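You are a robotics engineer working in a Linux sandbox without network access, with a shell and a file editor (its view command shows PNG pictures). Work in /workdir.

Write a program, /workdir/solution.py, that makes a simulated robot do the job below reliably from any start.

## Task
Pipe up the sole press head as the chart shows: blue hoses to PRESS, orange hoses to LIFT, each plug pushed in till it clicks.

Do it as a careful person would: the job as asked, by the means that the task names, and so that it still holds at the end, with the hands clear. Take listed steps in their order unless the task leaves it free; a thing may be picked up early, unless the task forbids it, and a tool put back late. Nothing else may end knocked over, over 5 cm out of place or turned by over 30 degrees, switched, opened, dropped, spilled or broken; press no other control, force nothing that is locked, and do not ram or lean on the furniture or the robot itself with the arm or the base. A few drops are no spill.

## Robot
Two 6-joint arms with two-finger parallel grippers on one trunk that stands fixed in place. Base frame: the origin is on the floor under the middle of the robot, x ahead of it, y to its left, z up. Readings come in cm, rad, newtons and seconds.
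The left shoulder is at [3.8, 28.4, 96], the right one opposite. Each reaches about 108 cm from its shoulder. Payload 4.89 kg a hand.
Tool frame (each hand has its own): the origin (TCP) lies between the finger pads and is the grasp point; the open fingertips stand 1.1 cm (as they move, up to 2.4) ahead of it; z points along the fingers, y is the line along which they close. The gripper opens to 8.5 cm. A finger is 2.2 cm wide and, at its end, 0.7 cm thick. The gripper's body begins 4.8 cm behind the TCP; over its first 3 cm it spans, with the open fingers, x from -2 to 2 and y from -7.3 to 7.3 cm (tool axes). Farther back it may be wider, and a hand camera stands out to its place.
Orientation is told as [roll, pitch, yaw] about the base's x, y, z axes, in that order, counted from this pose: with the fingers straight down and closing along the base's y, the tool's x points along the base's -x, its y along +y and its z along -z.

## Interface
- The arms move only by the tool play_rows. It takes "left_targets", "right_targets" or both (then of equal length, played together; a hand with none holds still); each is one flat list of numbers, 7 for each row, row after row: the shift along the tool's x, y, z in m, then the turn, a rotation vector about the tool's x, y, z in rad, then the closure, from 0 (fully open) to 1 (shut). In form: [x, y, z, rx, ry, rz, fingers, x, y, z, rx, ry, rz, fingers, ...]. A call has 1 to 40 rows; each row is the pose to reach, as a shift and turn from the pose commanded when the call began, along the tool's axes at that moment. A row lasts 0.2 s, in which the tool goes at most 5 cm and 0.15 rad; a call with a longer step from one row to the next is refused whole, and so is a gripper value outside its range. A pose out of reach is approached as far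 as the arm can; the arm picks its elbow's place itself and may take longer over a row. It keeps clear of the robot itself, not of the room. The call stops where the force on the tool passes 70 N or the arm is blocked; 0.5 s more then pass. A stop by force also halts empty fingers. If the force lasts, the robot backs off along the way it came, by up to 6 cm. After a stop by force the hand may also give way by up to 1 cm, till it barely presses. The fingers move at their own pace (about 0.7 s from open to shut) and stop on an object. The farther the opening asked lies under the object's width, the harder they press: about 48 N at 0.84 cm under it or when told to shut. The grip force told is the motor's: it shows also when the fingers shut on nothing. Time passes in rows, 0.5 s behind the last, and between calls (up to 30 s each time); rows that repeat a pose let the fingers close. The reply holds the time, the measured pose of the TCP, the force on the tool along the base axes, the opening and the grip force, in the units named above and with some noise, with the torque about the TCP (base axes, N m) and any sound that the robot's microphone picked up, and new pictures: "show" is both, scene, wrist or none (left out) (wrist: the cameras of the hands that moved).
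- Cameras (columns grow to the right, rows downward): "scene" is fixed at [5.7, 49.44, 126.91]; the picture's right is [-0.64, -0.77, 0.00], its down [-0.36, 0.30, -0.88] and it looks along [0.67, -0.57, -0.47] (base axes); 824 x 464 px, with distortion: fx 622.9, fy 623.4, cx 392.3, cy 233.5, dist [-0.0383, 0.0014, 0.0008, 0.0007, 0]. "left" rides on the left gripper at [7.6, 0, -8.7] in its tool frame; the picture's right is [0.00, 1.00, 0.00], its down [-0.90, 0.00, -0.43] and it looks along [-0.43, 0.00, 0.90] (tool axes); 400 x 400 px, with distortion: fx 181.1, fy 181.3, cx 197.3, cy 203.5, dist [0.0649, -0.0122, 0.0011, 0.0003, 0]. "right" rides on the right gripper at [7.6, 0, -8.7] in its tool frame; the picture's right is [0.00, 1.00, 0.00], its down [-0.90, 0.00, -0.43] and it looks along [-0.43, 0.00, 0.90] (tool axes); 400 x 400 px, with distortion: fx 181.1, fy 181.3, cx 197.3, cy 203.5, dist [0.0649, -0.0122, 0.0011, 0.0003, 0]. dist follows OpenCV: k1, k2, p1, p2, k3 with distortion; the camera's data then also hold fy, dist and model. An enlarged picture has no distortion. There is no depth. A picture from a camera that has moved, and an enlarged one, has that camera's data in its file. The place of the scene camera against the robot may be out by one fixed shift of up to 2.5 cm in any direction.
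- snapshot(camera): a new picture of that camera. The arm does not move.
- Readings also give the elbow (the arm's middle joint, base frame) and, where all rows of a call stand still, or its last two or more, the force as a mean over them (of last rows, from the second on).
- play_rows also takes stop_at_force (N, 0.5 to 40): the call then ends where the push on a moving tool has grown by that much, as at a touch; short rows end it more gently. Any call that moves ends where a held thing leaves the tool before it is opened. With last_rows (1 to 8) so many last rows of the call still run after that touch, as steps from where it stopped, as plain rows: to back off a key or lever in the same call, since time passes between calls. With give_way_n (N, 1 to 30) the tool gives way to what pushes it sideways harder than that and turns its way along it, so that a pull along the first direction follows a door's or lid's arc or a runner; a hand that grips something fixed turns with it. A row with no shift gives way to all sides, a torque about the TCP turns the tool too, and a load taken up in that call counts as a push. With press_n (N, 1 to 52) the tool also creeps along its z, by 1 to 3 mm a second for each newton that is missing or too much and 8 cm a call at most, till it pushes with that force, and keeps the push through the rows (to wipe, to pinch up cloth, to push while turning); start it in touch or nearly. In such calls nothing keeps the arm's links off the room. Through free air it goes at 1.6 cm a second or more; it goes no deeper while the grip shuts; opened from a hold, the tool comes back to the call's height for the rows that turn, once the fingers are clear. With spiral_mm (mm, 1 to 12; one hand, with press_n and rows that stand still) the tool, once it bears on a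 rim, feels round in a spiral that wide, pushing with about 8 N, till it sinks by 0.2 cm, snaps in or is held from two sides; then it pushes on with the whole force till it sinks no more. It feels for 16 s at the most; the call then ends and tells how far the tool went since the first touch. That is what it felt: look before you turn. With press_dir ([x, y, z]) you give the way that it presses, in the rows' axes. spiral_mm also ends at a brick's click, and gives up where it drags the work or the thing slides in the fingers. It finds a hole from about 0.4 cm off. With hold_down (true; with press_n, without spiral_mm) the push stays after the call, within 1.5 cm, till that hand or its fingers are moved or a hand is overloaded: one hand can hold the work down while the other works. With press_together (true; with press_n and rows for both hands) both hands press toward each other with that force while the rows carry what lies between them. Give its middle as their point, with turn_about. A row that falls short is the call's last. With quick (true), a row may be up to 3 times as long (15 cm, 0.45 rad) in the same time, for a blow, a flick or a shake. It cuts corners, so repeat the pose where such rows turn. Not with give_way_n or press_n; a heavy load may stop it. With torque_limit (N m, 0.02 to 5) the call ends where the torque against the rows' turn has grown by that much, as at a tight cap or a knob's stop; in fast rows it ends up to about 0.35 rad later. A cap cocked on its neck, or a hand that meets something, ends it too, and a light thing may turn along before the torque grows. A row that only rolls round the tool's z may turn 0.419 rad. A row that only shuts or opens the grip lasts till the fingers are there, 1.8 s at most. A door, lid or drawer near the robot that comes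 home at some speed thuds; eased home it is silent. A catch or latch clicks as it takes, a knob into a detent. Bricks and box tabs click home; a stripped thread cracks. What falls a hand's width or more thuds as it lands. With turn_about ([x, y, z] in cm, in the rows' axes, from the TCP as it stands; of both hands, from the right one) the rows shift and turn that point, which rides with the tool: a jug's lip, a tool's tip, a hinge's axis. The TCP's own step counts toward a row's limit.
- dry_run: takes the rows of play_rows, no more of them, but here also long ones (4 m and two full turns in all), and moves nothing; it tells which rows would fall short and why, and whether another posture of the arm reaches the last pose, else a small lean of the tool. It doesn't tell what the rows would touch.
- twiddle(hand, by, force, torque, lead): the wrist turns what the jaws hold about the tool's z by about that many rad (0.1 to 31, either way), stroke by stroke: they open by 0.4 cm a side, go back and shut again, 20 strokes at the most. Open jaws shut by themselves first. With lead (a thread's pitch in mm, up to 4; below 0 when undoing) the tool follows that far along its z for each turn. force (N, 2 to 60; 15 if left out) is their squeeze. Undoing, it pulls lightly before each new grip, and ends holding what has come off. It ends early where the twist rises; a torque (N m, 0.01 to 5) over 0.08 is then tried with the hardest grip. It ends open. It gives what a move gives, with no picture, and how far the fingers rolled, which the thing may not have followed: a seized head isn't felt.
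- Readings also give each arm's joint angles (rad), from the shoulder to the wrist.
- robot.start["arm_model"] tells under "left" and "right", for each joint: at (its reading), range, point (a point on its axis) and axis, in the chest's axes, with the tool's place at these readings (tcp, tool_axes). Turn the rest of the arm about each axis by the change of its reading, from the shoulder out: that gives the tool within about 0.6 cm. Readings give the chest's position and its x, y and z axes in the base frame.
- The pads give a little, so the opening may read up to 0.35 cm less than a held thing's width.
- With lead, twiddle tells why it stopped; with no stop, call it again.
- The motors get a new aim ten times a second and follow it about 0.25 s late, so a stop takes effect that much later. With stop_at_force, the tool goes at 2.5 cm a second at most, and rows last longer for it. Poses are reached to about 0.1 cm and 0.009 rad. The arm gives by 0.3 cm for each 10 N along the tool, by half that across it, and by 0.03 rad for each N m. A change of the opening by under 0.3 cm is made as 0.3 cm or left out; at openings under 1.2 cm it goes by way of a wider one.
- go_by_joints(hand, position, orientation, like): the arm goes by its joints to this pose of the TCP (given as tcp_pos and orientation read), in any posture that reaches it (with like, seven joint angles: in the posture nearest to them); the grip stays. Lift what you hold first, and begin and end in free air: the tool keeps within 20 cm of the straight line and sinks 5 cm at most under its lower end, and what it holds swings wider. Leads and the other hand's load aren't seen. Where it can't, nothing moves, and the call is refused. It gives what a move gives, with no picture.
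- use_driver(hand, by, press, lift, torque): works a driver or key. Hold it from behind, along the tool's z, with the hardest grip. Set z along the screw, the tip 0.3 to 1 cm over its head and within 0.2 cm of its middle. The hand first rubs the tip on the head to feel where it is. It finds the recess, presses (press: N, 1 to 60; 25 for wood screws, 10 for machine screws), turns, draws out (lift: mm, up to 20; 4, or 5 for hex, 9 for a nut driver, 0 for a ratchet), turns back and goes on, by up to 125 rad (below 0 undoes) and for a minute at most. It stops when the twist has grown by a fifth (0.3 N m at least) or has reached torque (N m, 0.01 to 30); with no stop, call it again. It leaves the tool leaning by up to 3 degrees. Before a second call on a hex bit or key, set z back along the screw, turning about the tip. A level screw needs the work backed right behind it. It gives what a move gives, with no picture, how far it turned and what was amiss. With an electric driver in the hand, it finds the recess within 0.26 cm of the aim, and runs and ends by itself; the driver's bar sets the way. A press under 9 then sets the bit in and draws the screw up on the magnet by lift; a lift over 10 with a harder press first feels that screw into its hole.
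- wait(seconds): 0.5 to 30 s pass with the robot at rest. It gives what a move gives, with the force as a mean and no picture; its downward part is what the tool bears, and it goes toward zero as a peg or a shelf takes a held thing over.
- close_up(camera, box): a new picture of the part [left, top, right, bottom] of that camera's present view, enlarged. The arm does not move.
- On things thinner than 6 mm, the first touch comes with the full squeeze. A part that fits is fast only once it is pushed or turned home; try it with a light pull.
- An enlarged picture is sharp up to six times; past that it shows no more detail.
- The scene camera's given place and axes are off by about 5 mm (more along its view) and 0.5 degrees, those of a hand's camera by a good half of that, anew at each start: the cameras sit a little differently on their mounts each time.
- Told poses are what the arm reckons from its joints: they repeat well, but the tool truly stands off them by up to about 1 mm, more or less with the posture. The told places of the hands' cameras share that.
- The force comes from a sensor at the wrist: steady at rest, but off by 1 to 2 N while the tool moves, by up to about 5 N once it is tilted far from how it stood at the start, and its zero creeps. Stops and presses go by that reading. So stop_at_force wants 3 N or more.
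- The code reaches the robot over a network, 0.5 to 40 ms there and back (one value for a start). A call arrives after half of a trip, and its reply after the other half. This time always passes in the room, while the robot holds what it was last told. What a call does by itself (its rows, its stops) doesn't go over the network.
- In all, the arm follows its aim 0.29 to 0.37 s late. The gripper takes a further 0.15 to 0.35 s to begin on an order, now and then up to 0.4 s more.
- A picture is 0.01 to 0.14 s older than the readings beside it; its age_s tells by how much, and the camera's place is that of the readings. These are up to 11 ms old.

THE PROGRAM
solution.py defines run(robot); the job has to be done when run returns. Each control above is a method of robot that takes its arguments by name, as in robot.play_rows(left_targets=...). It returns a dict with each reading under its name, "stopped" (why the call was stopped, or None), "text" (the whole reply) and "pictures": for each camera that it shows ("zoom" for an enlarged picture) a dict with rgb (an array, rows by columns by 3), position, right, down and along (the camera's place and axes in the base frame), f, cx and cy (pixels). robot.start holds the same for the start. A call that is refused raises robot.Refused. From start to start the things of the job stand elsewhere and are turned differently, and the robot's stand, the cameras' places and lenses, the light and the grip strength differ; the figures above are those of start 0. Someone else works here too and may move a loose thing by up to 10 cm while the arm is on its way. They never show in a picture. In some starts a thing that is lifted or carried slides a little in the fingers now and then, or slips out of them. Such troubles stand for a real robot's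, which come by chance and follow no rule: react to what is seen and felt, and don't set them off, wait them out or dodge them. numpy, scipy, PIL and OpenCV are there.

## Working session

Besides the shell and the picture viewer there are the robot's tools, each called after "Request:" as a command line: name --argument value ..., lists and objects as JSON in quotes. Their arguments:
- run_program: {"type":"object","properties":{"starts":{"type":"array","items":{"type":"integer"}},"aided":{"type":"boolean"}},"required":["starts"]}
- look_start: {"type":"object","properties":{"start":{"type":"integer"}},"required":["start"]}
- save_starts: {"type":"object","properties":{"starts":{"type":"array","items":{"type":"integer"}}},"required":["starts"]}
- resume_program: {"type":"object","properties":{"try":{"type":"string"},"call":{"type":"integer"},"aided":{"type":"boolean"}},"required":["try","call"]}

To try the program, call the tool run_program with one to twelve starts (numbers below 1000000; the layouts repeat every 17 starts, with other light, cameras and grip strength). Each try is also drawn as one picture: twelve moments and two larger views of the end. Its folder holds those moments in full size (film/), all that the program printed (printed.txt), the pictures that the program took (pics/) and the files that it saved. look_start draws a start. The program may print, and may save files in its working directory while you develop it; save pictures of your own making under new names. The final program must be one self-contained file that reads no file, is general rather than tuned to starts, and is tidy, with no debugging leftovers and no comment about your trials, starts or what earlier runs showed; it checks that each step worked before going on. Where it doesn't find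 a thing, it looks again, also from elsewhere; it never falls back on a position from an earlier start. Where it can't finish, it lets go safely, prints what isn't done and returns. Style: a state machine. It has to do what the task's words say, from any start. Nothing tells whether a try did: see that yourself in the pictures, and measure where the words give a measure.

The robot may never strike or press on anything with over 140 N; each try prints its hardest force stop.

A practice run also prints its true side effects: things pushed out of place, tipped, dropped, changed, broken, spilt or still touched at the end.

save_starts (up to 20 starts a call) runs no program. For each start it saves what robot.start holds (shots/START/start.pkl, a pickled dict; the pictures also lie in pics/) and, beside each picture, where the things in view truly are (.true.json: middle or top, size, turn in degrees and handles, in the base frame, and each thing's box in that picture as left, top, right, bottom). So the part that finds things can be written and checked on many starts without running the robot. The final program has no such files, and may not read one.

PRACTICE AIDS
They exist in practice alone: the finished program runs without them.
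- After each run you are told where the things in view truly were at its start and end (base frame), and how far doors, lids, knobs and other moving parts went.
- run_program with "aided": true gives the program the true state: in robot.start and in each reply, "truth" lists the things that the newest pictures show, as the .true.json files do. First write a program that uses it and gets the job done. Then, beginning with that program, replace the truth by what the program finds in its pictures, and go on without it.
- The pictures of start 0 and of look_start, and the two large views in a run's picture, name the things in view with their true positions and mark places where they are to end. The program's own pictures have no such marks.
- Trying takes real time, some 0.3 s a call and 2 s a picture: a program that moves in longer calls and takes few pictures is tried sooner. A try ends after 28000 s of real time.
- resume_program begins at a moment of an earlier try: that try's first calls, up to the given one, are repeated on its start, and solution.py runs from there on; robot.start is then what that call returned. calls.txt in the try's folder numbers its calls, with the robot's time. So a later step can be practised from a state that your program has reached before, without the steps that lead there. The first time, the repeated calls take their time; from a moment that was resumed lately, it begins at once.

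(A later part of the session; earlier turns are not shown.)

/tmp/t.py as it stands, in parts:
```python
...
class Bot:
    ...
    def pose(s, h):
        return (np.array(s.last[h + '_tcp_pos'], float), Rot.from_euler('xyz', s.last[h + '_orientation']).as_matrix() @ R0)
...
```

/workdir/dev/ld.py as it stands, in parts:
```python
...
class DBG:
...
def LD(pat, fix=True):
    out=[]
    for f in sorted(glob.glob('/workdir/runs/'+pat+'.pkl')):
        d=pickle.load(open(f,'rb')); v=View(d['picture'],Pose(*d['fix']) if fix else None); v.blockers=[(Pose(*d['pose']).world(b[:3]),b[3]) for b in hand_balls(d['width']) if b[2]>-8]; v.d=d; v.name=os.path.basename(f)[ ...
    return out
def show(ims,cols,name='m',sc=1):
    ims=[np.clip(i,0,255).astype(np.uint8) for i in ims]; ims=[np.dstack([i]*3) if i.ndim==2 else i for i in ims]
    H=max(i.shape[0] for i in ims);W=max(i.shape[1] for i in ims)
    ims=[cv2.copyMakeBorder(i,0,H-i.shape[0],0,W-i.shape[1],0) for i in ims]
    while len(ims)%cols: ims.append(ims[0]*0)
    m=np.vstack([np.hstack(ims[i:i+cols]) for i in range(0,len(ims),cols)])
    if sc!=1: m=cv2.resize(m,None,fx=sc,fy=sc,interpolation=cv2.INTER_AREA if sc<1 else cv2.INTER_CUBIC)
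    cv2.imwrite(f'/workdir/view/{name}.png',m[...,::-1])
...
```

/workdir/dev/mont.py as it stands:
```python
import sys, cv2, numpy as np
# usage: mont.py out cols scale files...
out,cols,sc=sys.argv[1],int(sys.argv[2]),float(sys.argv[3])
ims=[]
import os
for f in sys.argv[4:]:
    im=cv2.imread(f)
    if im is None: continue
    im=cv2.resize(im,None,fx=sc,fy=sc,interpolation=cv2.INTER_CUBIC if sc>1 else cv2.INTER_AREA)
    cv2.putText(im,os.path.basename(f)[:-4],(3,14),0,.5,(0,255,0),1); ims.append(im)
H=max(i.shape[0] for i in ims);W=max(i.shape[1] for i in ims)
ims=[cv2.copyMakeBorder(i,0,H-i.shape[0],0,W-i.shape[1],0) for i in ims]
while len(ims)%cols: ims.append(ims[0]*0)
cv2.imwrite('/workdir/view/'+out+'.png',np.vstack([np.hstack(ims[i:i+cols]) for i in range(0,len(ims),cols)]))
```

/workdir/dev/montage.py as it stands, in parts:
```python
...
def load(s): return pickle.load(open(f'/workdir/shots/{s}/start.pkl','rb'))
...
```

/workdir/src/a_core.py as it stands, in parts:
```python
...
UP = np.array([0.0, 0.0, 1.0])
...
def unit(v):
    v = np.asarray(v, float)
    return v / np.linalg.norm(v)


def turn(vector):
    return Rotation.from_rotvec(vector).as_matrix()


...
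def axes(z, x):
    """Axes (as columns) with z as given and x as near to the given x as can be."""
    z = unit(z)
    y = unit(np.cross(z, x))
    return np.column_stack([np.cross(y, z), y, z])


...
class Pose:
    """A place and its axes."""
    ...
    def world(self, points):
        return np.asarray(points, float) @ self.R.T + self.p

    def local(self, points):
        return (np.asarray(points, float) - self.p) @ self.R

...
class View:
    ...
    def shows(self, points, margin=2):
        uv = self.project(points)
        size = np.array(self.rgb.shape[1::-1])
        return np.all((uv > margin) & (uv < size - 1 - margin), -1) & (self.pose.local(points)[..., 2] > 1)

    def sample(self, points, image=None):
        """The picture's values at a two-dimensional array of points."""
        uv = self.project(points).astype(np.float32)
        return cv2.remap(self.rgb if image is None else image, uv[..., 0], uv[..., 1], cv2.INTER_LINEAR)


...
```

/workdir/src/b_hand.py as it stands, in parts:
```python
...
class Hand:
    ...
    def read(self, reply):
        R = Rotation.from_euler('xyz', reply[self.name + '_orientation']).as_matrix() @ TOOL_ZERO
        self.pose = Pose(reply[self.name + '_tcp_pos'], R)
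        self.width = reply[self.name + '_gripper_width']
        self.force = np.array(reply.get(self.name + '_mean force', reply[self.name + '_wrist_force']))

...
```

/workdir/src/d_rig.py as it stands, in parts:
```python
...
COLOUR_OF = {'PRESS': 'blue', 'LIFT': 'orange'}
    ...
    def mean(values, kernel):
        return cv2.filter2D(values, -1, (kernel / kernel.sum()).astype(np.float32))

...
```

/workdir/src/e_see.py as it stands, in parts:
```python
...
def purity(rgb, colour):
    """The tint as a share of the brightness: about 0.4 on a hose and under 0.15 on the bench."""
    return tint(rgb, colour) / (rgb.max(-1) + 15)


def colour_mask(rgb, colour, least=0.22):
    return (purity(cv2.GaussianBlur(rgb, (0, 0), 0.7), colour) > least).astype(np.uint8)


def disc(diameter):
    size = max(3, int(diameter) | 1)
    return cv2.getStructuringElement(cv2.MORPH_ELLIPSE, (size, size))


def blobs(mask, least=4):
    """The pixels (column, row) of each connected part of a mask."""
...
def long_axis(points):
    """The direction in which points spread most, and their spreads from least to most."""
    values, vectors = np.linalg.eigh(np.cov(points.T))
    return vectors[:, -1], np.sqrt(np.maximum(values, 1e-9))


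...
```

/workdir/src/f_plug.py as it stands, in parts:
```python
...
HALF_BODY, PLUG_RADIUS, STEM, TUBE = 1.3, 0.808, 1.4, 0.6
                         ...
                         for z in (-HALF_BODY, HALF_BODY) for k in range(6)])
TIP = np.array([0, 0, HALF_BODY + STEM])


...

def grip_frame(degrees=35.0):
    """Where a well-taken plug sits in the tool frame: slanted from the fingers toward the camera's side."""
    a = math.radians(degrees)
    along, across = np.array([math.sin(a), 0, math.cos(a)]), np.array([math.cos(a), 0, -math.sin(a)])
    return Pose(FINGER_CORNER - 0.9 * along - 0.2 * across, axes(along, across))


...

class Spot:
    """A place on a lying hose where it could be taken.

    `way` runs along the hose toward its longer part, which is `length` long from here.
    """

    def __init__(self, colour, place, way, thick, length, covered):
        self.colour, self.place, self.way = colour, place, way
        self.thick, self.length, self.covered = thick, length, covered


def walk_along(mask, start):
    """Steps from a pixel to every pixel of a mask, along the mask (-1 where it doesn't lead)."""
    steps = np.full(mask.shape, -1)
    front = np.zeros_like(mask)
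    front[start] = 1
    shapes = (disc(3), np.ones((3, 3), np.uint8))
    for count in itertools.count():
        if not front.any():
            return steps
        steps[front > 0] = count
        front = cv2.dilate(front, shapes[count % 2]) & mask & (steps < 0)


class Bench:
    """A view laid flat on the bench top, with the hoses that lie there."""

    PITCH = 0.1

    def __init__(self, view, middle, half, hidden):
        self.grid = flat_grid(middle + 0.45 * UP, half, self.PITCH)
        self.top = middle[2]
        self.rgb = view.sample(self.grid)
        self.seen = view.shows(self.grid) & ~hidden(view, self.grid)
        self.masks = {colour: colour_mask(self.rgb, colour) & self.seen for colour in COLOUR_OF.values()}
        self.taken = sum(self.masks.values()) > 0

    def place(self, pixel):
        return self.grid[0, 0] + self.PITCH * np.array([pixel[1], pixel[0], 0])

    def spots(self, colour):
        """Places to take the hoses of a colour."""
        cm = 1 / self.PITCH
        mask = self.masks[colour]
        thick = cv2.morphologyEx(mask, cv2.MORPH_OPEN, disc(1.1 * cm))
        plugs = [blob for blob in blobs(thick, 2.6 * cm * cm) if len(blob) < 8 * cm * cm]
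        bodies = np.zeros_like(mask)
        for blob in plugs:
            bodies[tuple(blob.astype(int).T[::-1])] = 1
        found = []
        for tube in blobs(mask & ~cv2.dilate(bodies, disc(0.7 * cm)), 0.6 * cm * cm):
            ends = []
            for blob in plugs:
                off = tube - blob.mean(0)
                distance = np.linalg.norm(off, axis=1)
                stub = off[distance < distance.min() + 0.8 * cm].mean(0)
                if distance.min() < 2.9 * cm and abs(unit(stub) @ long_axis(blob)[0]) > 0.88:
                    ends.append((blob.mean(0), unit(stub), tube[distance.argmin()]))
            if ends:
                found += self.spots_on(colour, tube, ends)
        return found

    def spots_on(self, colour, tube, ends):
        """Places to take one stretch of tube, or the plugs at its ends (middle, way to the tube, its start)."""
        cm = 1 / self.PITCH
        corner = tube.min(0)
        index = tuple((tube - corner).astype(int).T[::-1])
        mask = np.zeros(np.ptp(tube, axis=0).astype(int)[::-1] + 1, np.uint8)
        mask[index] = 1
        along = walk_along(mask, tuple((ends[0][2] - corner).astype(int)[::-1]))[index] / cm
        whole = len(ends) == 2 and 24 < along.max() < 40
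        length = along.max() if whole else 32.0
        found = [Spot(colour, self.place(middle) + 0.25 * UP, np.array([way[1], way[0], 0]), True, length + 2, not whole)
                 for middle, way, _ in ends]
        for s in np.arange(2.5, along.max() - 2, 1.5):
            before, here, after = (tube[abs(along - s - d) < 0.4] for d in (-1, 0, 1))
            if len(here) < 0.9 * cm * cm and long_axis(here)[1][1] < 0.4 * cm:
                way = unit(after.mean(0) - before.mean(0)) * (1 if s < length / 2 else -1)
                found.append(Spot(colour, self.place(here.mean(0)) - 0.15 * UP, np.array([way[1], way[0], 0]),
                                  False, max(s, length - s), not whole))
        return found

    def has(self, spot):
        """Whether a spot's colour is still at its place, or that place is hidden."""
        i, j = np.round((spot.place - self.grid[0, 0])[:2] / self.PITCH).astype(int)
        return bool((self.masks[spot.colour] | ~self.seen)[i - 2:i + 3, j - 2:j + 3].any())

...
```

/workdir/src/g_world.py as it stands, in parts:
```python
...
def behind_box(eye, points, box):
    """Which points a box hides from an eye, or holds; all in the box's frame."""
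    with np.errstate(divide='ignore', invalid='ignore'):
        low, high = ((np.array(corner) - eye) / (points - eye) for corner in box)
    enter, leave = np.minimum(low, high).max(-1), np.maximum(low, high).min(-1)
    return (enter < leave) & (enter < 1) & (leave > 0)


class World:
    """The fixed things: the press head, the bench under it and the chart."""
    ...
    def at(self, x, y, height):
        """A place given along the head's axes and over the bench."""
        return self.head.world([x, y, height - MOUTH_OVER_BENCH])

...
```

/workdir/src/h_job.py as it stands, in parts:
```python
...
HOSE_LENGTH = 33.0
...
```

View /workdir/view/m.png

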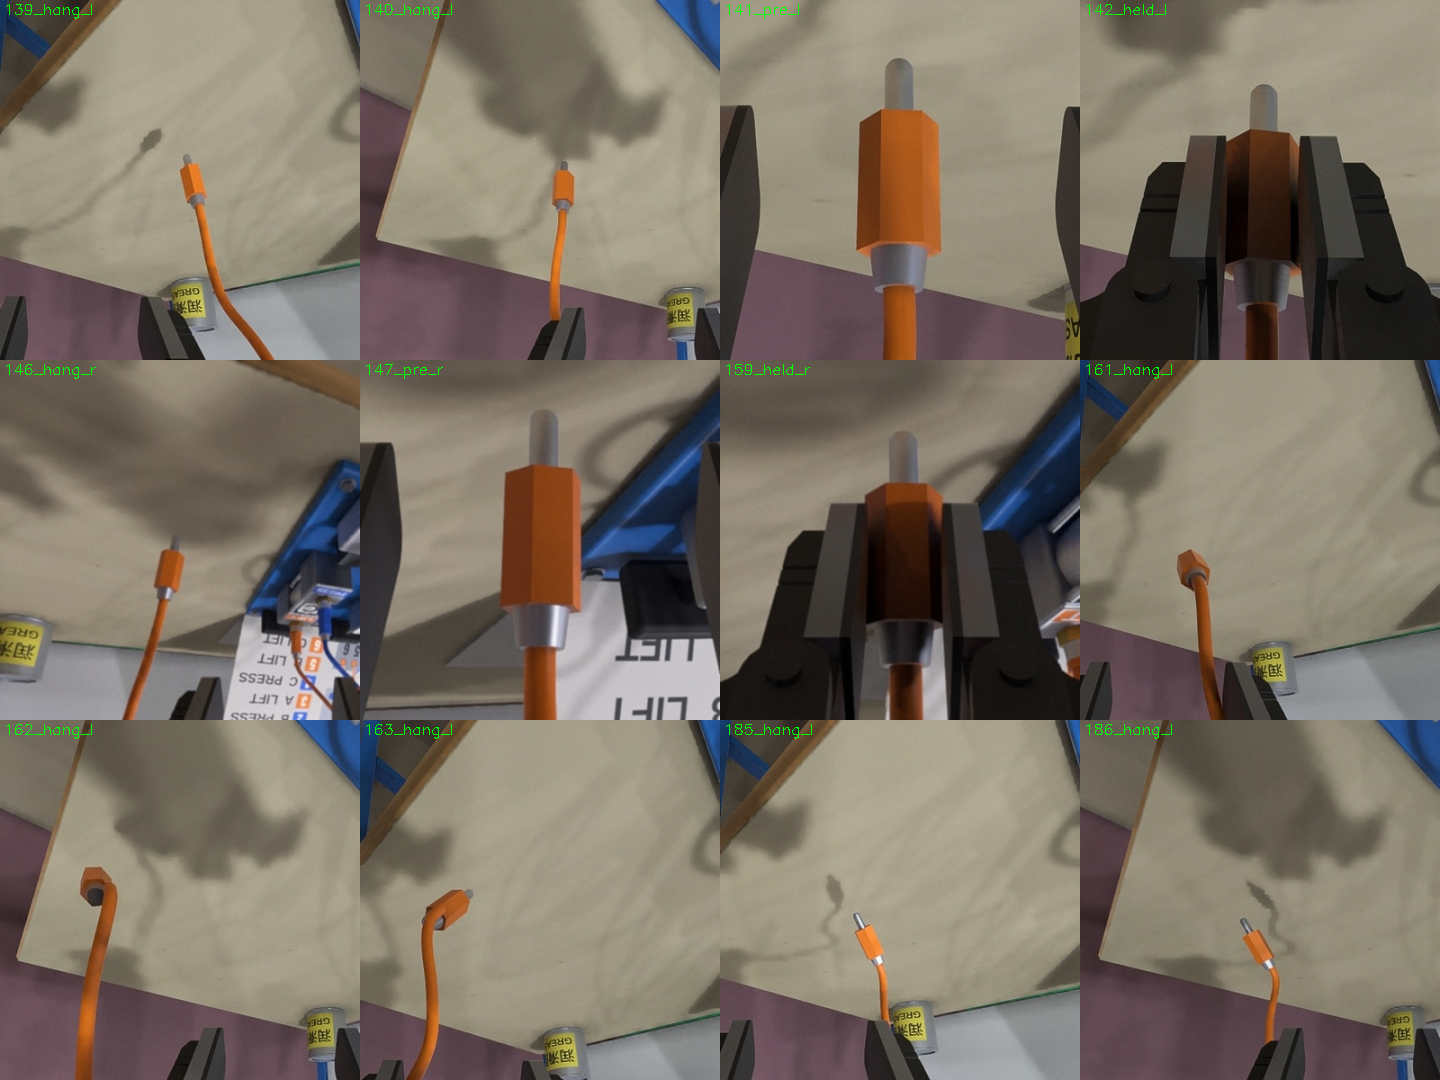

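View /workdir/view/m2.png

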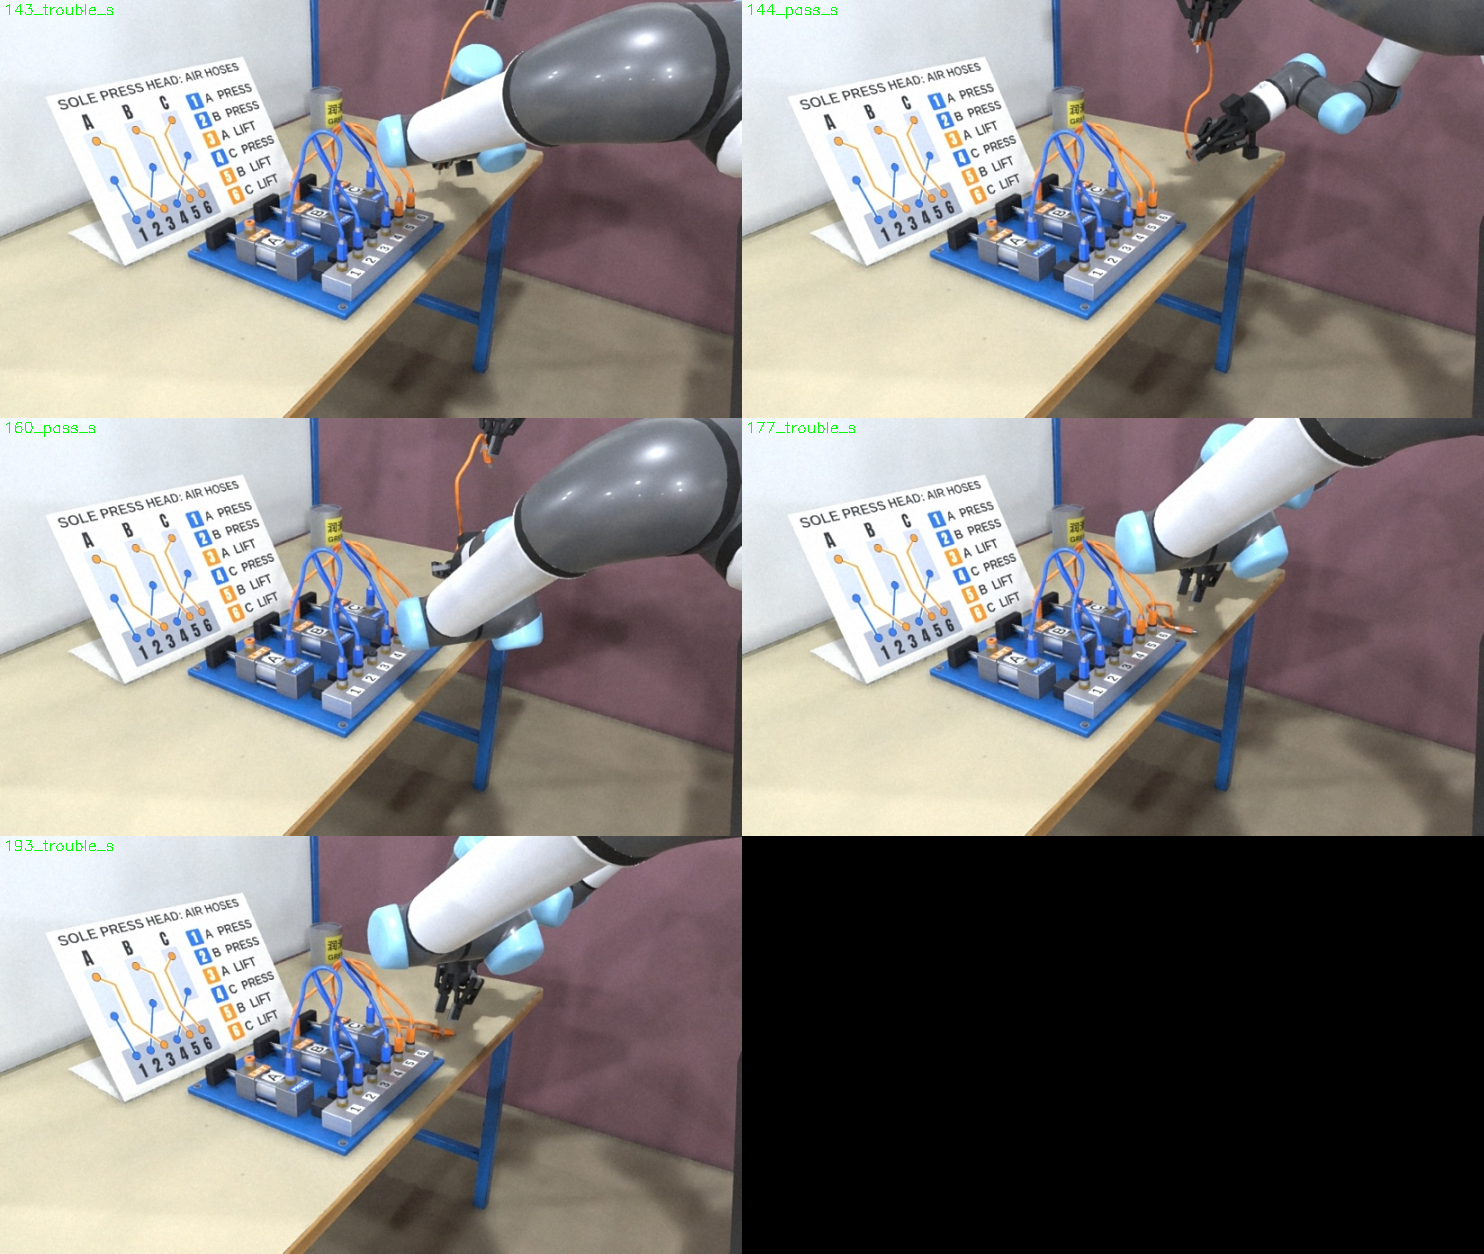

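```bash
cd /workdir; grep -E '  push |heard|== push|regrip' runs/014_start2/log.txt | cut -c6-110; cat runs/014_start2/printed.txt | head -20
```

```text
#27 == push call 69 t 117.30
#28   regrip [0.05 -0.01 -0.54]
#28   push [0.07 -0.04 -0.68] [-1.20 -0.80 13.40] 1.41
#28   push [0.08 -0.01 -0.79] [-2.00 -2.40 21.30] 1.41
#28   push [0.09 -0.00 -0.81] [-4.20 -2.50 29.20] 1.41
#28   push [0.08 -0.04 -1.02] [-3.90 -2.70 36.00] 1.41
#28   push [0.07 -0.01 -1.09] [-3.60 -5.40 44.40] 1.41
#28   heard snap t 126.30
#28   push [0.08 -0.06 -1.30] [-4.00 -5.50 48.90] 1.41
#32 == push call 91 t 141.40
#32   push [0.16 0.01 -0.52] [2.70 1.30 7.80] 1.41
#32   push [0.16 0.01 -0.83] [3.70 -0.50 10.20] 1.41
#32   push [0.16 0.02 -0.95] [1.00 2.70 18.40] 1.41
#32   heard snap t 144.90
#32   push [0.18 0.00 -1.30] [1.80 1.10 21.20] 1.41
#48 == push call 143 t 220.70
#48   push [0.01 0.05 -0.80] [-0.80 0.80 8.40] 1.41
#48   push [0.02 0.05 -0.97] [-3.90 0.70 17.10] 1.41
#48   push [0.01 0.06 -1.12] [-6.30 0.90 24.30] 1.41
#48   heard snap t 224.20
#48   push [0.02 0.08 -1.50] [-6.20 -0.30 27.80] 1.41
#52 == push call 159 t 239.50
#52   push [0.11 0.01 -0.89] [-0.90 1.10 7.90] 1.44
#52   push [0.11 0.01 -0.95] [1.30 0.70 14.10] 1.44
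#52   push [0.10 0.01 -1.21] [-2.50 2.40 18.80] 1.44
#52   heard snap t 243.00
#52   push [0.12 0.01 -1.50] [-2.10 2.80 23.10] 1.41
#72 == push call 223 t 340.80
#72   push [-0.05 -0.08 -0.48] [-2.20 0.80 11.70] 1.41
#72   push [-0.05 -0.08 -0.76] [-1.50 1.50 14.00] 1.41
#72   push [-0.04 -0.09 -0.84] [-1.00 0.20 21.80] 1.41
#72   push [-0.04 -0.10 -0.96] [-3.80 2.40 28.20] 1.41
#72   push [-0.03 -0.11 -1.00] [-3.80 0.50 34.90] 1.41
#72   heard snap t 346.10
#72   push [-0.04 -0.12 -1.37] [-3.80 1.70 37.00] 1.41
#76 == push call 241 t 362.90
#76   push [0.15 0.00 -0.51] [2.50 -2.80 10.20] 1.41
#76   push [0.18 0.01 -0.88] [1.70 -0.30 10.60] 1.41
#76   push [0.18 -0.01 -0.96] [-1.50 -0.80 20.00] 1.41
#76   heard snap t 366.50
#76   push [0.18 -0.02 -1.46] [1.10 -2.40 20.80] 1.41
#98 == push call 304 t 463.60
#99   regrip [-0.00 0.33 -0.47]
#99   push [0.03 0.06 -0.56] [-4.20 -0.90 14.70] 1.41
#99   push [0.03 0.05 -0.67] [-4.10 -0.30 20.40] 1.41
#99   push [0.04 0.05 -0.81] [-6.20 -0.20 29.20] 1.41
#99   heard snap t 471.20
#99   push [0.00 0.03 -1.13] [-4.80 -0.20 33.10] 1.41
#103 == push call 325 t 493.80
#103   push [0.20 -0.01 -0.51] [-3.30 -2.30 13.70] 1.41
#103   push [0.21 -0.02 -0.91] [-1.80 -2.50 15.70] 1.41
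#103   push [0.21 -0.01 -0.92] [-4.00 -3.80 25.20] 1.41
#103   push [0.20 -0.02 -1.11] [-4.80 -2.30 31.30] 1.41
#103   heard snap t 498.20
#103   push [0.22 0.00 -1.44] [-6.80 -6.80 33.30] 1.41
#124 == push call 394 t 599.00
#124   push [0.05 -0.07 -0.59] [-2.90 0.20 12.50] 1.41
#124   push [0.01 -0.05 -0.90] [-2.80 -0.20 16.20] 1.41
#124   push [0.02 -0.05 -0.90] [-4.60 -0.20 25.20] 1.41
#124   push [0.01 -0.05 -0.90] [-8.30 1.70 34.90] 1.41
#124   push [0.03 -0.04 -0.91] [-9.10 0.20 44.50] 1.41
#124   push [0.02 -0.02 -0.99] [-8.00 1.70 51.20] 1.41
#126   regrip [0.02 -0.57 -1.22]
#126   push [0.01 0.06 -1.17] [-4.00 0.30 15.80] 1.41
#126   push [0.01 0.06 -1.17] [-2.50 0.50 24.70] 1.41
#126   push [0.02 0.06 -1.17] [-7.20 -0.50 34.30] 1.41
#126   push [0.03 0.06 -1.18] [-7.00 1.10 44.00] 1.41
#126   heard snap t 613.60
#126   push [0.05 0.15 -1.78] [-4.40 1.70 42.60] 1.41
#130 == push call 423 t 629.30
#130   push [0.09 -0.03 -0.55] [-0.60 2.00 12.10] 1.41
#130   push [0.13 -0.01 -0.95] [-0.70 1.90 14.50] 1.41
#130   push [0.11 -0.01 -1.00] [-1.90 3.50 22.30] 1.41
#130   push [0.11 -0.01 -1.02] [-2.90 4.60 28.80] 1.41
#130   push [0.12 -0.02 -1.02] [-1.50 2.80 37.50] 1.41
#130   push [0.13 -0.02 -1.03] [-2.30 3.60 46.20] 1.41
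#130   heard snap t 635.50
#130   push [0.22 -0.02 -1.54] [-7.90 4.60 48.80] 1.36
Not done: port 3 to A LIFT.
```

```bash
cd /workdir/dev; python3 mont.py m 3 0.62 ../runs/014_start2/d/{019,041,065,090,114,029,033,053,077,104,127,131}_*s.jpg
```

```text
(no output)
```

View /workdir/view/m.png

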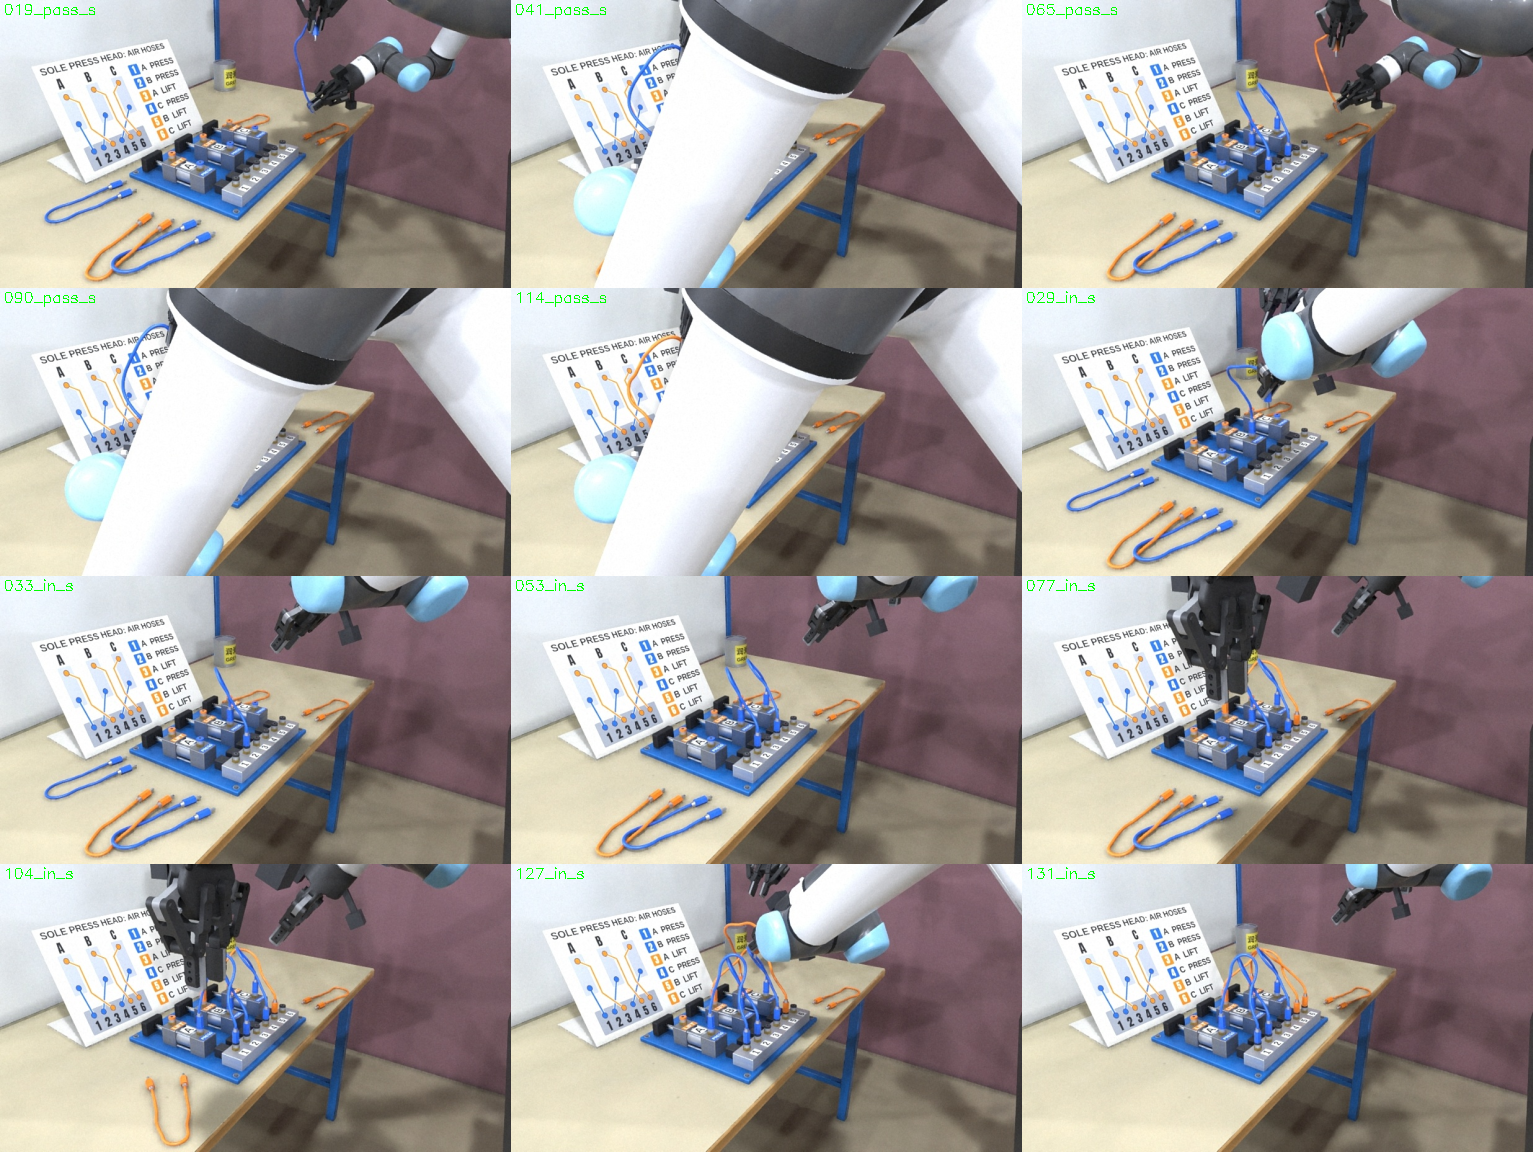

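```bash
cd /workdir/dev; python3 mont.py m 4 0.95 ../runs/014_start2/d/{179,184,195,197,199,201}_*r.jpg ../runs/014_start0/d/{014,015}_*r.jpg; ls ../runs/014_start2/pics | head; ls ../runs/014_start2/film
```

```text
000_left.json
000_left.png
000_right.json
000_right.png
000_scene.json
000_scene.png
002_zoom.json
002_zoom.png
004_zoom.json
004_zoom.png
00_0s.png
01_62s.png
02_117s.png
03_176s.png
04_248s.png
05_372s.png
06_503s.png
07_559s.png
08_678s.png
09_726s.png
10_842s.png
11_925s.png
```

View /workdir/view/m.png

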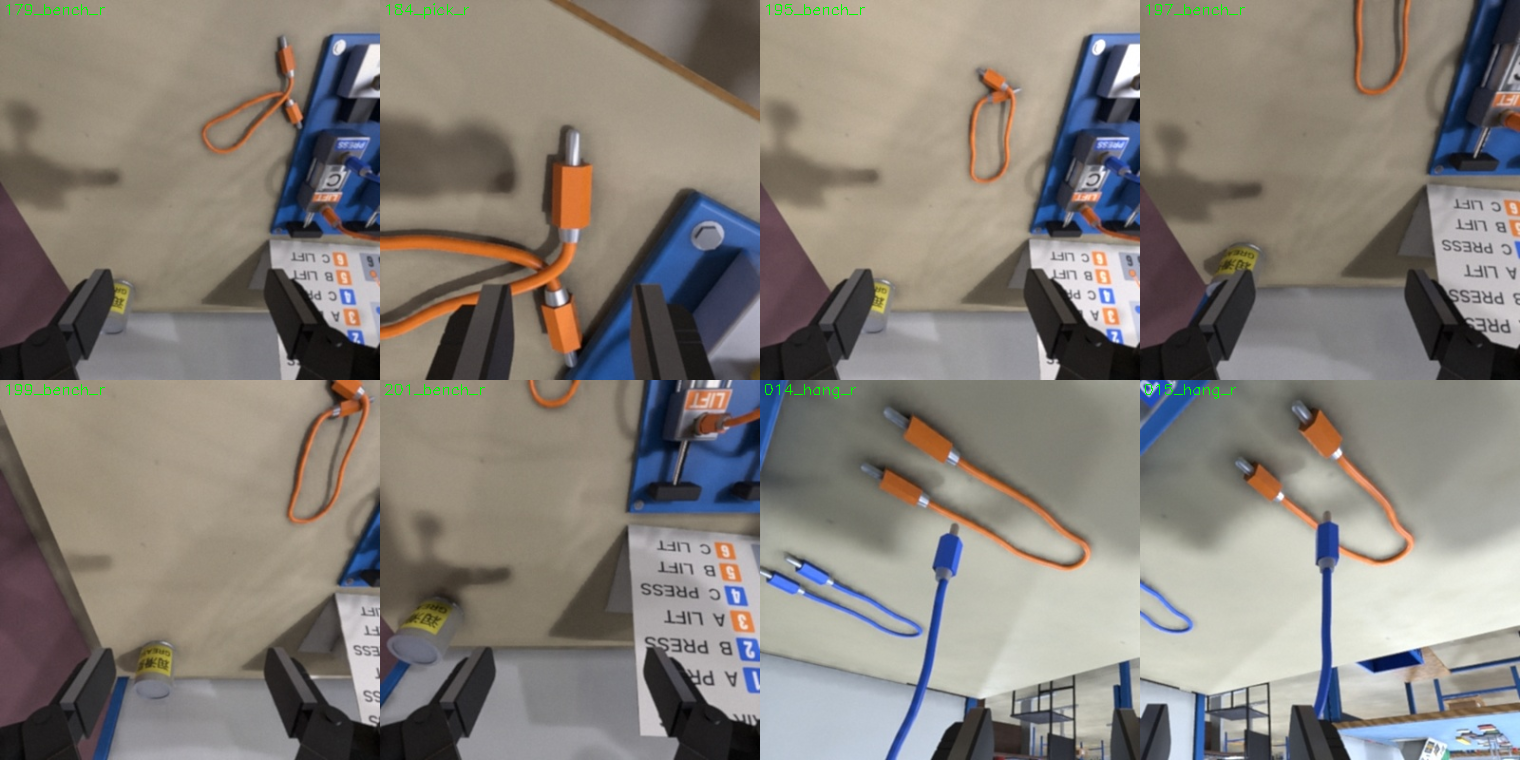

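```bash
cd /workdir/src; cp -r ../src ../dev/src_014; python3 - <<'P'
s=open('f_plug.py').read()
a=s.index("def grip_frame"); b=s.index("class Spot:")
s=s[:a]+'''def grip_frame(degrees):
    """Where a well-taken plug sits in the tool frame: slanted from the fingers toward the camera's side."""
    a = math.radians(degrees)
    along, across = np.array([math.sin(a), 0, math.cos(a)]), np.array([math.cos(a), 0, -math.sin(a)])
    return Pose(FINGER_CORNER - 0.9 * along - 0.2 * across, axes(along, across))


FINGER_CORNER = np.array([1.1, 0, 2.35])
SLANT = 42.0
GRIP = grip_frame(SLANT)


def profile_kernels(pitch):
    """Weights over a plug's side view (rows toward the tip): its body, its ends, and its sides for three widths."""
    z, x = np.meshgrid(*(np.arange(-n, n + 1) * pitch for n in (round(3 / pitch), round(1 / pitch))), indexing='ij')
    x = abs(x)

    def line(distance):
        return np.clip(1 - abs(distance) / pitch, 0, 1) * pitch

    body = (abs(z) < HALF_BODY - 0.1) * (x < 0.6) * pitch ** 2
    ends = line(z - HALF_BODY) * (x > 0.35) * (x < 0.7) + line(np.hypot(x, z - TIP[2] + 0.3) - 0.3) * (z > TIP[2] - 0.1)
    stem = line(x - 0.3) * (z > HALF_BODY + 0.1) * (z < TIP[2] - 0.25)
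    sides = [stem + line(x - half) * (abs(z) < HALF_BODY - 0.05) for half in (0.7, 0.755, 0.81)]
    return [kernel.astype(np.float32) for kernel in (body, ends, *sides)]


def edge_strengths(rgb, pitch):
    """How much each pixel is the crest of an edge across the rows, and of one across the columns: 0 to 1."""
    smooth = cv2.GaussianBlur(rgb, (0, 0), 0.03 / pitch)
    slopes = [np.linalg.norm(np.gradient(smooth, pitch, axis=axis), axis=-1) for axis in (0, 1)]
    highest = cv2.dilate(np.hypot(*slopes), disc(0.2 / pitch))
    return [slope / (highest + 60) for slope in slopes]


def gauge_plug(view, colour, tool, opening):
    """Where a held plug sits in the tool frame, by what a view from the side shows of it past the finger, or None."""
    pitch = 0.03
    body, ends, *sides = profile_kernels(pitch)
    nominal, eye = tool @ GRIP, tool.local(view.pose.p)
    facing = axes(nominal.R[:, 2], np.cross(nominal.R[:, 2], view.pose.p - nominal.p))
    z, x = np.meshgrid(np.arange(-120, 151) * pitch, np.arange(-90, 91) * pitch, indexing='ij')
    flat = np.stack([x, 0 * x, z], -1)
    low, high = np.sort(np.sign(eye[1]) * (opening / 2 + np.array([-0.05, 0.8])))
    finger = ((-FINGER_CORNER[0] - 0.12, low, -8), (FINGER_CORNER[0] + 0.12, high, FINGER_CORNER[2] + 0.12))
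    found = []
    for slant in range(-30, 31):
        plane = Pose(nominal.p, facing @ turn([0, math.radians(slant), 0]))
        points = plane.world(flat)
        rgb = view.sample(points)
        seen = view.shows(points) & ~behind_box(eye, 2 * tool.local(points) - eye, finger)
        end_edges, side_edges = edge_strengths(rgb, pitch)

        def total(values, kernel):
            return cv2.filter2D((values * seen).astype(np.float32), -1, kernel, borderType=cv2.BORDER_CONSTANT)

        score = (total(np.clip(purity(rgb, colour) / 0.1 - 2, -1, 1), body) + 1.5 * total(end_edges - 0.35, ends)
                 + np.max([total(side_edges - 0.35, kernel) for kernel in sides], 0))
        score[np.hypot(x, z) > 1.8] = 0
        best = np.unravel_index(score.argmax(), score.shape)
        found.append((score[best], Pose(points[best], plane.R)))
    score, plug = max(found, key=lambda candidate: candidate[0])
    DBG.raw = score
    if score < 1.5:
        return None
    rays = tool.local(plug.world([[0, 0, HALF_BODY], TIP])) - eye
    shoulder, tip = eye - rays * eye[1] / rays[:, 1:2]
    return Pose(shoulder - HALF_BODY * unit(tip - shoulder), axes(tip - shoulder, GRIP.R[:, 0]))


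'''+s[b:]
a=s.index("    def spots(self, colour):"); b=s.index("    def has(self, spot):")
s=s[:a]+'''    def spots(self, colour):
        """Places to take the hoses of a colour."""
        cm = 1 / self.PITCH
        mask = self.masks[colour]
        thick = cv2.morphologyEx(mask, cv2.MORPH_OPEN, disc(1.1 * cm))
        plugs = [blob for blob in blobs(thick, 2.6 * cm * cm) if len(blob) < 14 * cm * cm]
        bodies = np.zeros_like(mask)
        for blob in plugs:
            bodies[tuple(blob.astype(int).T[::-1])] = 1
        gaps = cv2.distanceTransform(1 - bodies, cv2.DIST_L2, 3) / cm
        found = []
        for tube in blobs(mask & (gaps > 0.35), 0.6 * cm * cm):
            index = tuple(tube.astype(int).T[::-1])
            ends = []
            for blob in plugs:
                off = tube - blob.mean(0)
                distance = np.linalg.norm(off, axis=1)
                stub = unit(off[distance < distance.min() + 0.8 * cm].mean(0))
                if distance.min() < 2.9 * cm and len(blob) < 8 * cm * cm and abs(stub @ long_axis(blob)[0]) > 0.88:
                    ends.append((blob.mean(0), stub))
            whole = len(ends) == 2 and 0.75 < len(tube) / cm ** 2 / TUBE / (HOSE_LENGTH - 4) < 1.5
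            found += [Spot(colour, self.place(middle) + 0.25 * UP, way, True, HOSE_LENGTH, 0 if whole else 1)
                      for middle, way in ends]
            if gaps[index].min() < 1.6:
                found += self.spots_along(colour, tube, gaps[index] < gaps[index].min() + 0.6, 0 if whole else 1)
            elif len(tube) > 6 * TUBE * cm * cm:
                found += self.spots_along(colour, tube, np.arange(len(tube)) == 0, 3)
        return found

    def spots_along(self, colour, tube, starts, doubt):
        """Places to take a stretch of tube, on the way from the pixels at which it leaves its plugs."""
        cm = 1 / self.PITCH
        index = tuple((tube - tube.min(0)).astype(int).T[::-1])
        mask = np.zeros(np.ptp(tube, axis=0).astype(int)[::-1] + 1, np.uint8)
        mask[index] = 1
        along = walk_along(mask, tuple(i[starts] for i in index))[index] / cm
        found = []
        for s in np.arange(2.5, min(along.max() - 1, HOSE_LENGTH / 2), 1.5):
            mask[index] = abs(along - s) < 0.4
            for piece in blobs(mask, 0.25 * cm * cm):
                middle = piece.mean(0) + tube.min(0)
                near = np.linalg.norm(tube - middle, axis=1) < 1.3 * cm
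                way, spread = long_axis(tube[near])
                if spread[0] < 0.3 * cm:
                    way = way * np.sign((tube[near] - middle) @ way @ (along[near] - s))
                    found.append(Spot(colour, self.place(middle) - 0.15 * UP, way, False, HOSE_LENGTH - 2 - s, doubt))
        return found

'''+s[b:]
s=s.replace('''    `way` runs along the hose toward its longer part, which is `length` long from here.
    """

    def __init__(self, colour, place, way, thick, length, covered):
        self.colour, self.place, self.way = colour, place, way
        self.thick, self.length, self.covered = thick, length, covered
''','''    `way` runs along the hose toward its longer part, which is `length` long from here.  `doubt` is 0 where the
    whole hose is in sight, and grows as less of it is.
    """

    def __init__(self, colour, place, way_in_picture, thick, length, doubt):
        self.colour, self.place, self.way = colour, place, np.array([*way_in_picture[::-1], 0])
        self.thick, self.length, self.doubt = thick, length, doubt
''')
s=s.replace('"""Steps from a pixel to every pixel','"""Steps from the start pixels to every pixel')
s=s.replace("TIP = np.array([0, 0, HALF_BODY + STEM])","TIP = np.array([0, 0, HALF_BODY + STEM])\nHOSE_LENGTH = 33.0")
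open('f_plug.py','w').write(s)
P
cd ../dev; cat > t1.py <<'P'
from ld import *
W=lambda p:World(Pose(p,np.eye(3)))
import pickle
class U(pickle.Unpickler):
    def persistent_load(self,k): return None if k=='robot' else globals()[k]
def job(run,call=None):
    f=sorted(glob.glob(f'/workdir/runs/{run}/d/state_*'))[-1]
    return U(open(f,'rb')).load()[0]
if __name__=='__main__':
  j=job('014_start2'); ims=[]
  for v in LD('014_start2/d/0[1357]?_bench*')[:8]+LD('014_start2/d/1[79][59]_bench*')+LD('014_start2/d/133_bench*'):
    s=1 if v.hand=='left' else -1
    t=time.time(); b=Bench(v,j.world.at(11,s*34,0),25,j.world.hidden); sp=[x for c in ('blue','orange') for x in b.spots(c)]
    im=np.ascontiguousarray((b.rgb*(0.5+0.5*b.seen[...,None])).astype(np.uint8))
    for x in sp:
        p=((x.place-b.grid[0,0])[1::-1]*10); cv2.circle(im,tuple(p.astype(int)),7 if x.thick else 3,[(0,255,0),(255,255,0),0,(255,0,0)][x.doubt],2); cv2.line(im,tuple(p.astype(int)),tuple((p+x.way[1::-1]*12).astype(int)),(0,0,0),1)
    ims.append(im); print(v.name,len(sp),time.time()-t)
  show(ims,4,sc=0.75)
P
python3 t1.py
```

```text
012_bench_l 50 0.33016443252563477
013_bench_r 44 0.3058640956878662
034_bench_l 50 0.2609372138977051
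035_bench_r 29 0.2613797187805176
054_bench_l 32 0.26462769508361816
055_bench_r 26 0.24035382270812988
078_bench_l 32 0.26483583450317383
079_bench_r 15 0.24521827697753906
179_bench_r 14 0.2292945384979248
195_bench_r 10 0.2671163082122803
199_bench_r 10 0.25385308265686035
133_bench_r 15 0.2428724765777588
```

View /workdir/view/m.png

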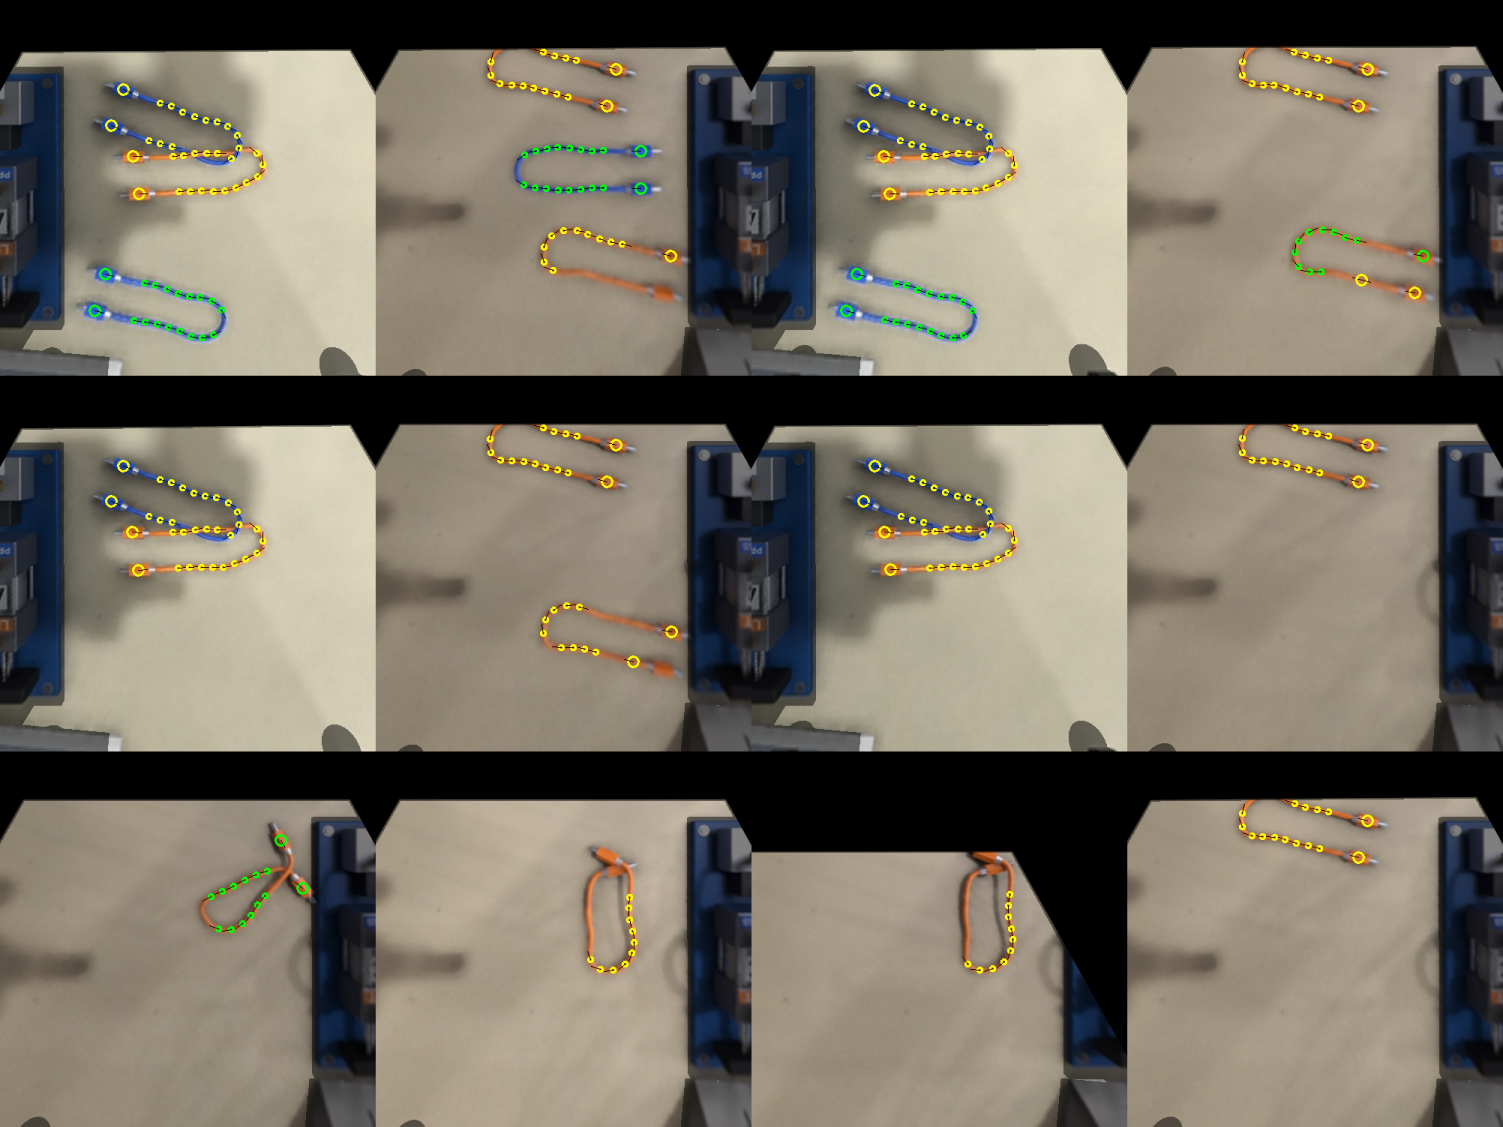

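```bash
cd /workdir/src; python3 - <<'P'
s=open('f_plug.py').read()
a=s.index("            whole = len(ends) == 2"); b=s.index("        for s in np.arange(2.5, min(along.max()")
s=s[:a]+'''            plugged = gaps[index].min() < 1.6
            along = walk_along(tube, gaps[index] < max(gaps[index].min() + 0.3, 1.2 * plugged)) / cm
            doubt = 0 if len(ends) == 2 and along.max() > 0.3 * HOSE_LENGTH else 1 if plugged else 3
            found += [Spot(colour, self.place(middle) + 0.25 * UP, way, True, HOSE_LENGTH, doubt) for middle, way in ends]
            found += self.spots_along(colour, tube, along, doubt)
        return found

    def spots_along(self, colour, tube, along, doubt):
        """Places to take a stretch of tube, given how far along it each pixel is from a plug."""
        cm = 1 / self.PITCH
        index = tuple((tube - tube.min(0)).astype(int).T[::-1])
        mask = np.zeros(np.ptp(tube, axis=0).astype(int)[::-1] + 1, np.uint8)
        found = []
'''+s[b:]
a=s.index("def walk_along"); b=s.index("class Bench:")
s=s[:a]+'''def walk_along(blob, starts):
    """For each pixel of a blob, the steps that lead to it inside the blob from the nearest of the starts."""
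    index = tuple((blob - blob.min(0)).astype(int).T[::-1])
    ahead, front = np.zeros((2, *np.ptp(blob, axis=0).astype(int)[::-1] + 1), np.uint8)
    ahead[index], front[index] = 1, starts
    steps = np.zeros(ahead.shape)
    for shape in itertools.cycle((disc(3), np.ones((3, 3), np.uint8))):
        if not front.any():
            return steps[index]
        ahead -= front
        steps += ahead
        front = cv2.dilate(front, shape) & ahead


'''+s[b:]
s=s.replace('''        self.masks = {colour: colour_mask(self.rgb, colour) & self.seen for colour in COLOUR_OF.values()}
''','''        self.masks = {colour: self.mask_of(colour) for colour in COLOUR_OF.values()}
''')
s=s.replace('''    def place(self, pixel):''','''    def mask_of(self, colour):
        """Where a colour lies, with its edges half way between the bench's shade and its own."""
        pure = purity(cv2.GaussianBlur(self.rgb, (0, 0), 0.7), colour)
        halfway = (np.median(pure[self.seen]) + cv2.dilate(pure, disc(1 / self.PITCH))) / 2
        return ((pure > np.maximum(halfway, 0.2)) & self.seen).astype(np.uint8)

    def place(self, pixel):''')
open('f_plug.py','w').write(s)
P
cd ../dev; python3 t1.py
```

```text
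012_bench_l 50 0.30781126022338867
013_bench_r 34 0.25804877281188965
034_bench_l 50 0.2533128261566162
035_bench_r 19 0.244781494140625
054_bench_l 32 0.2597348690032959
055_bench_r 18 0.26795387268066406
078_bench_l 32 0.26003241539001465
079_bench_r 16 0.27816081047058105
179_bench_r 16 0.27969789505004883
195_bench_r 13 0.25024986267089844
199_bench_r 17 0.21124887466430664
133_bench_r 15 0.24220895767211914
```

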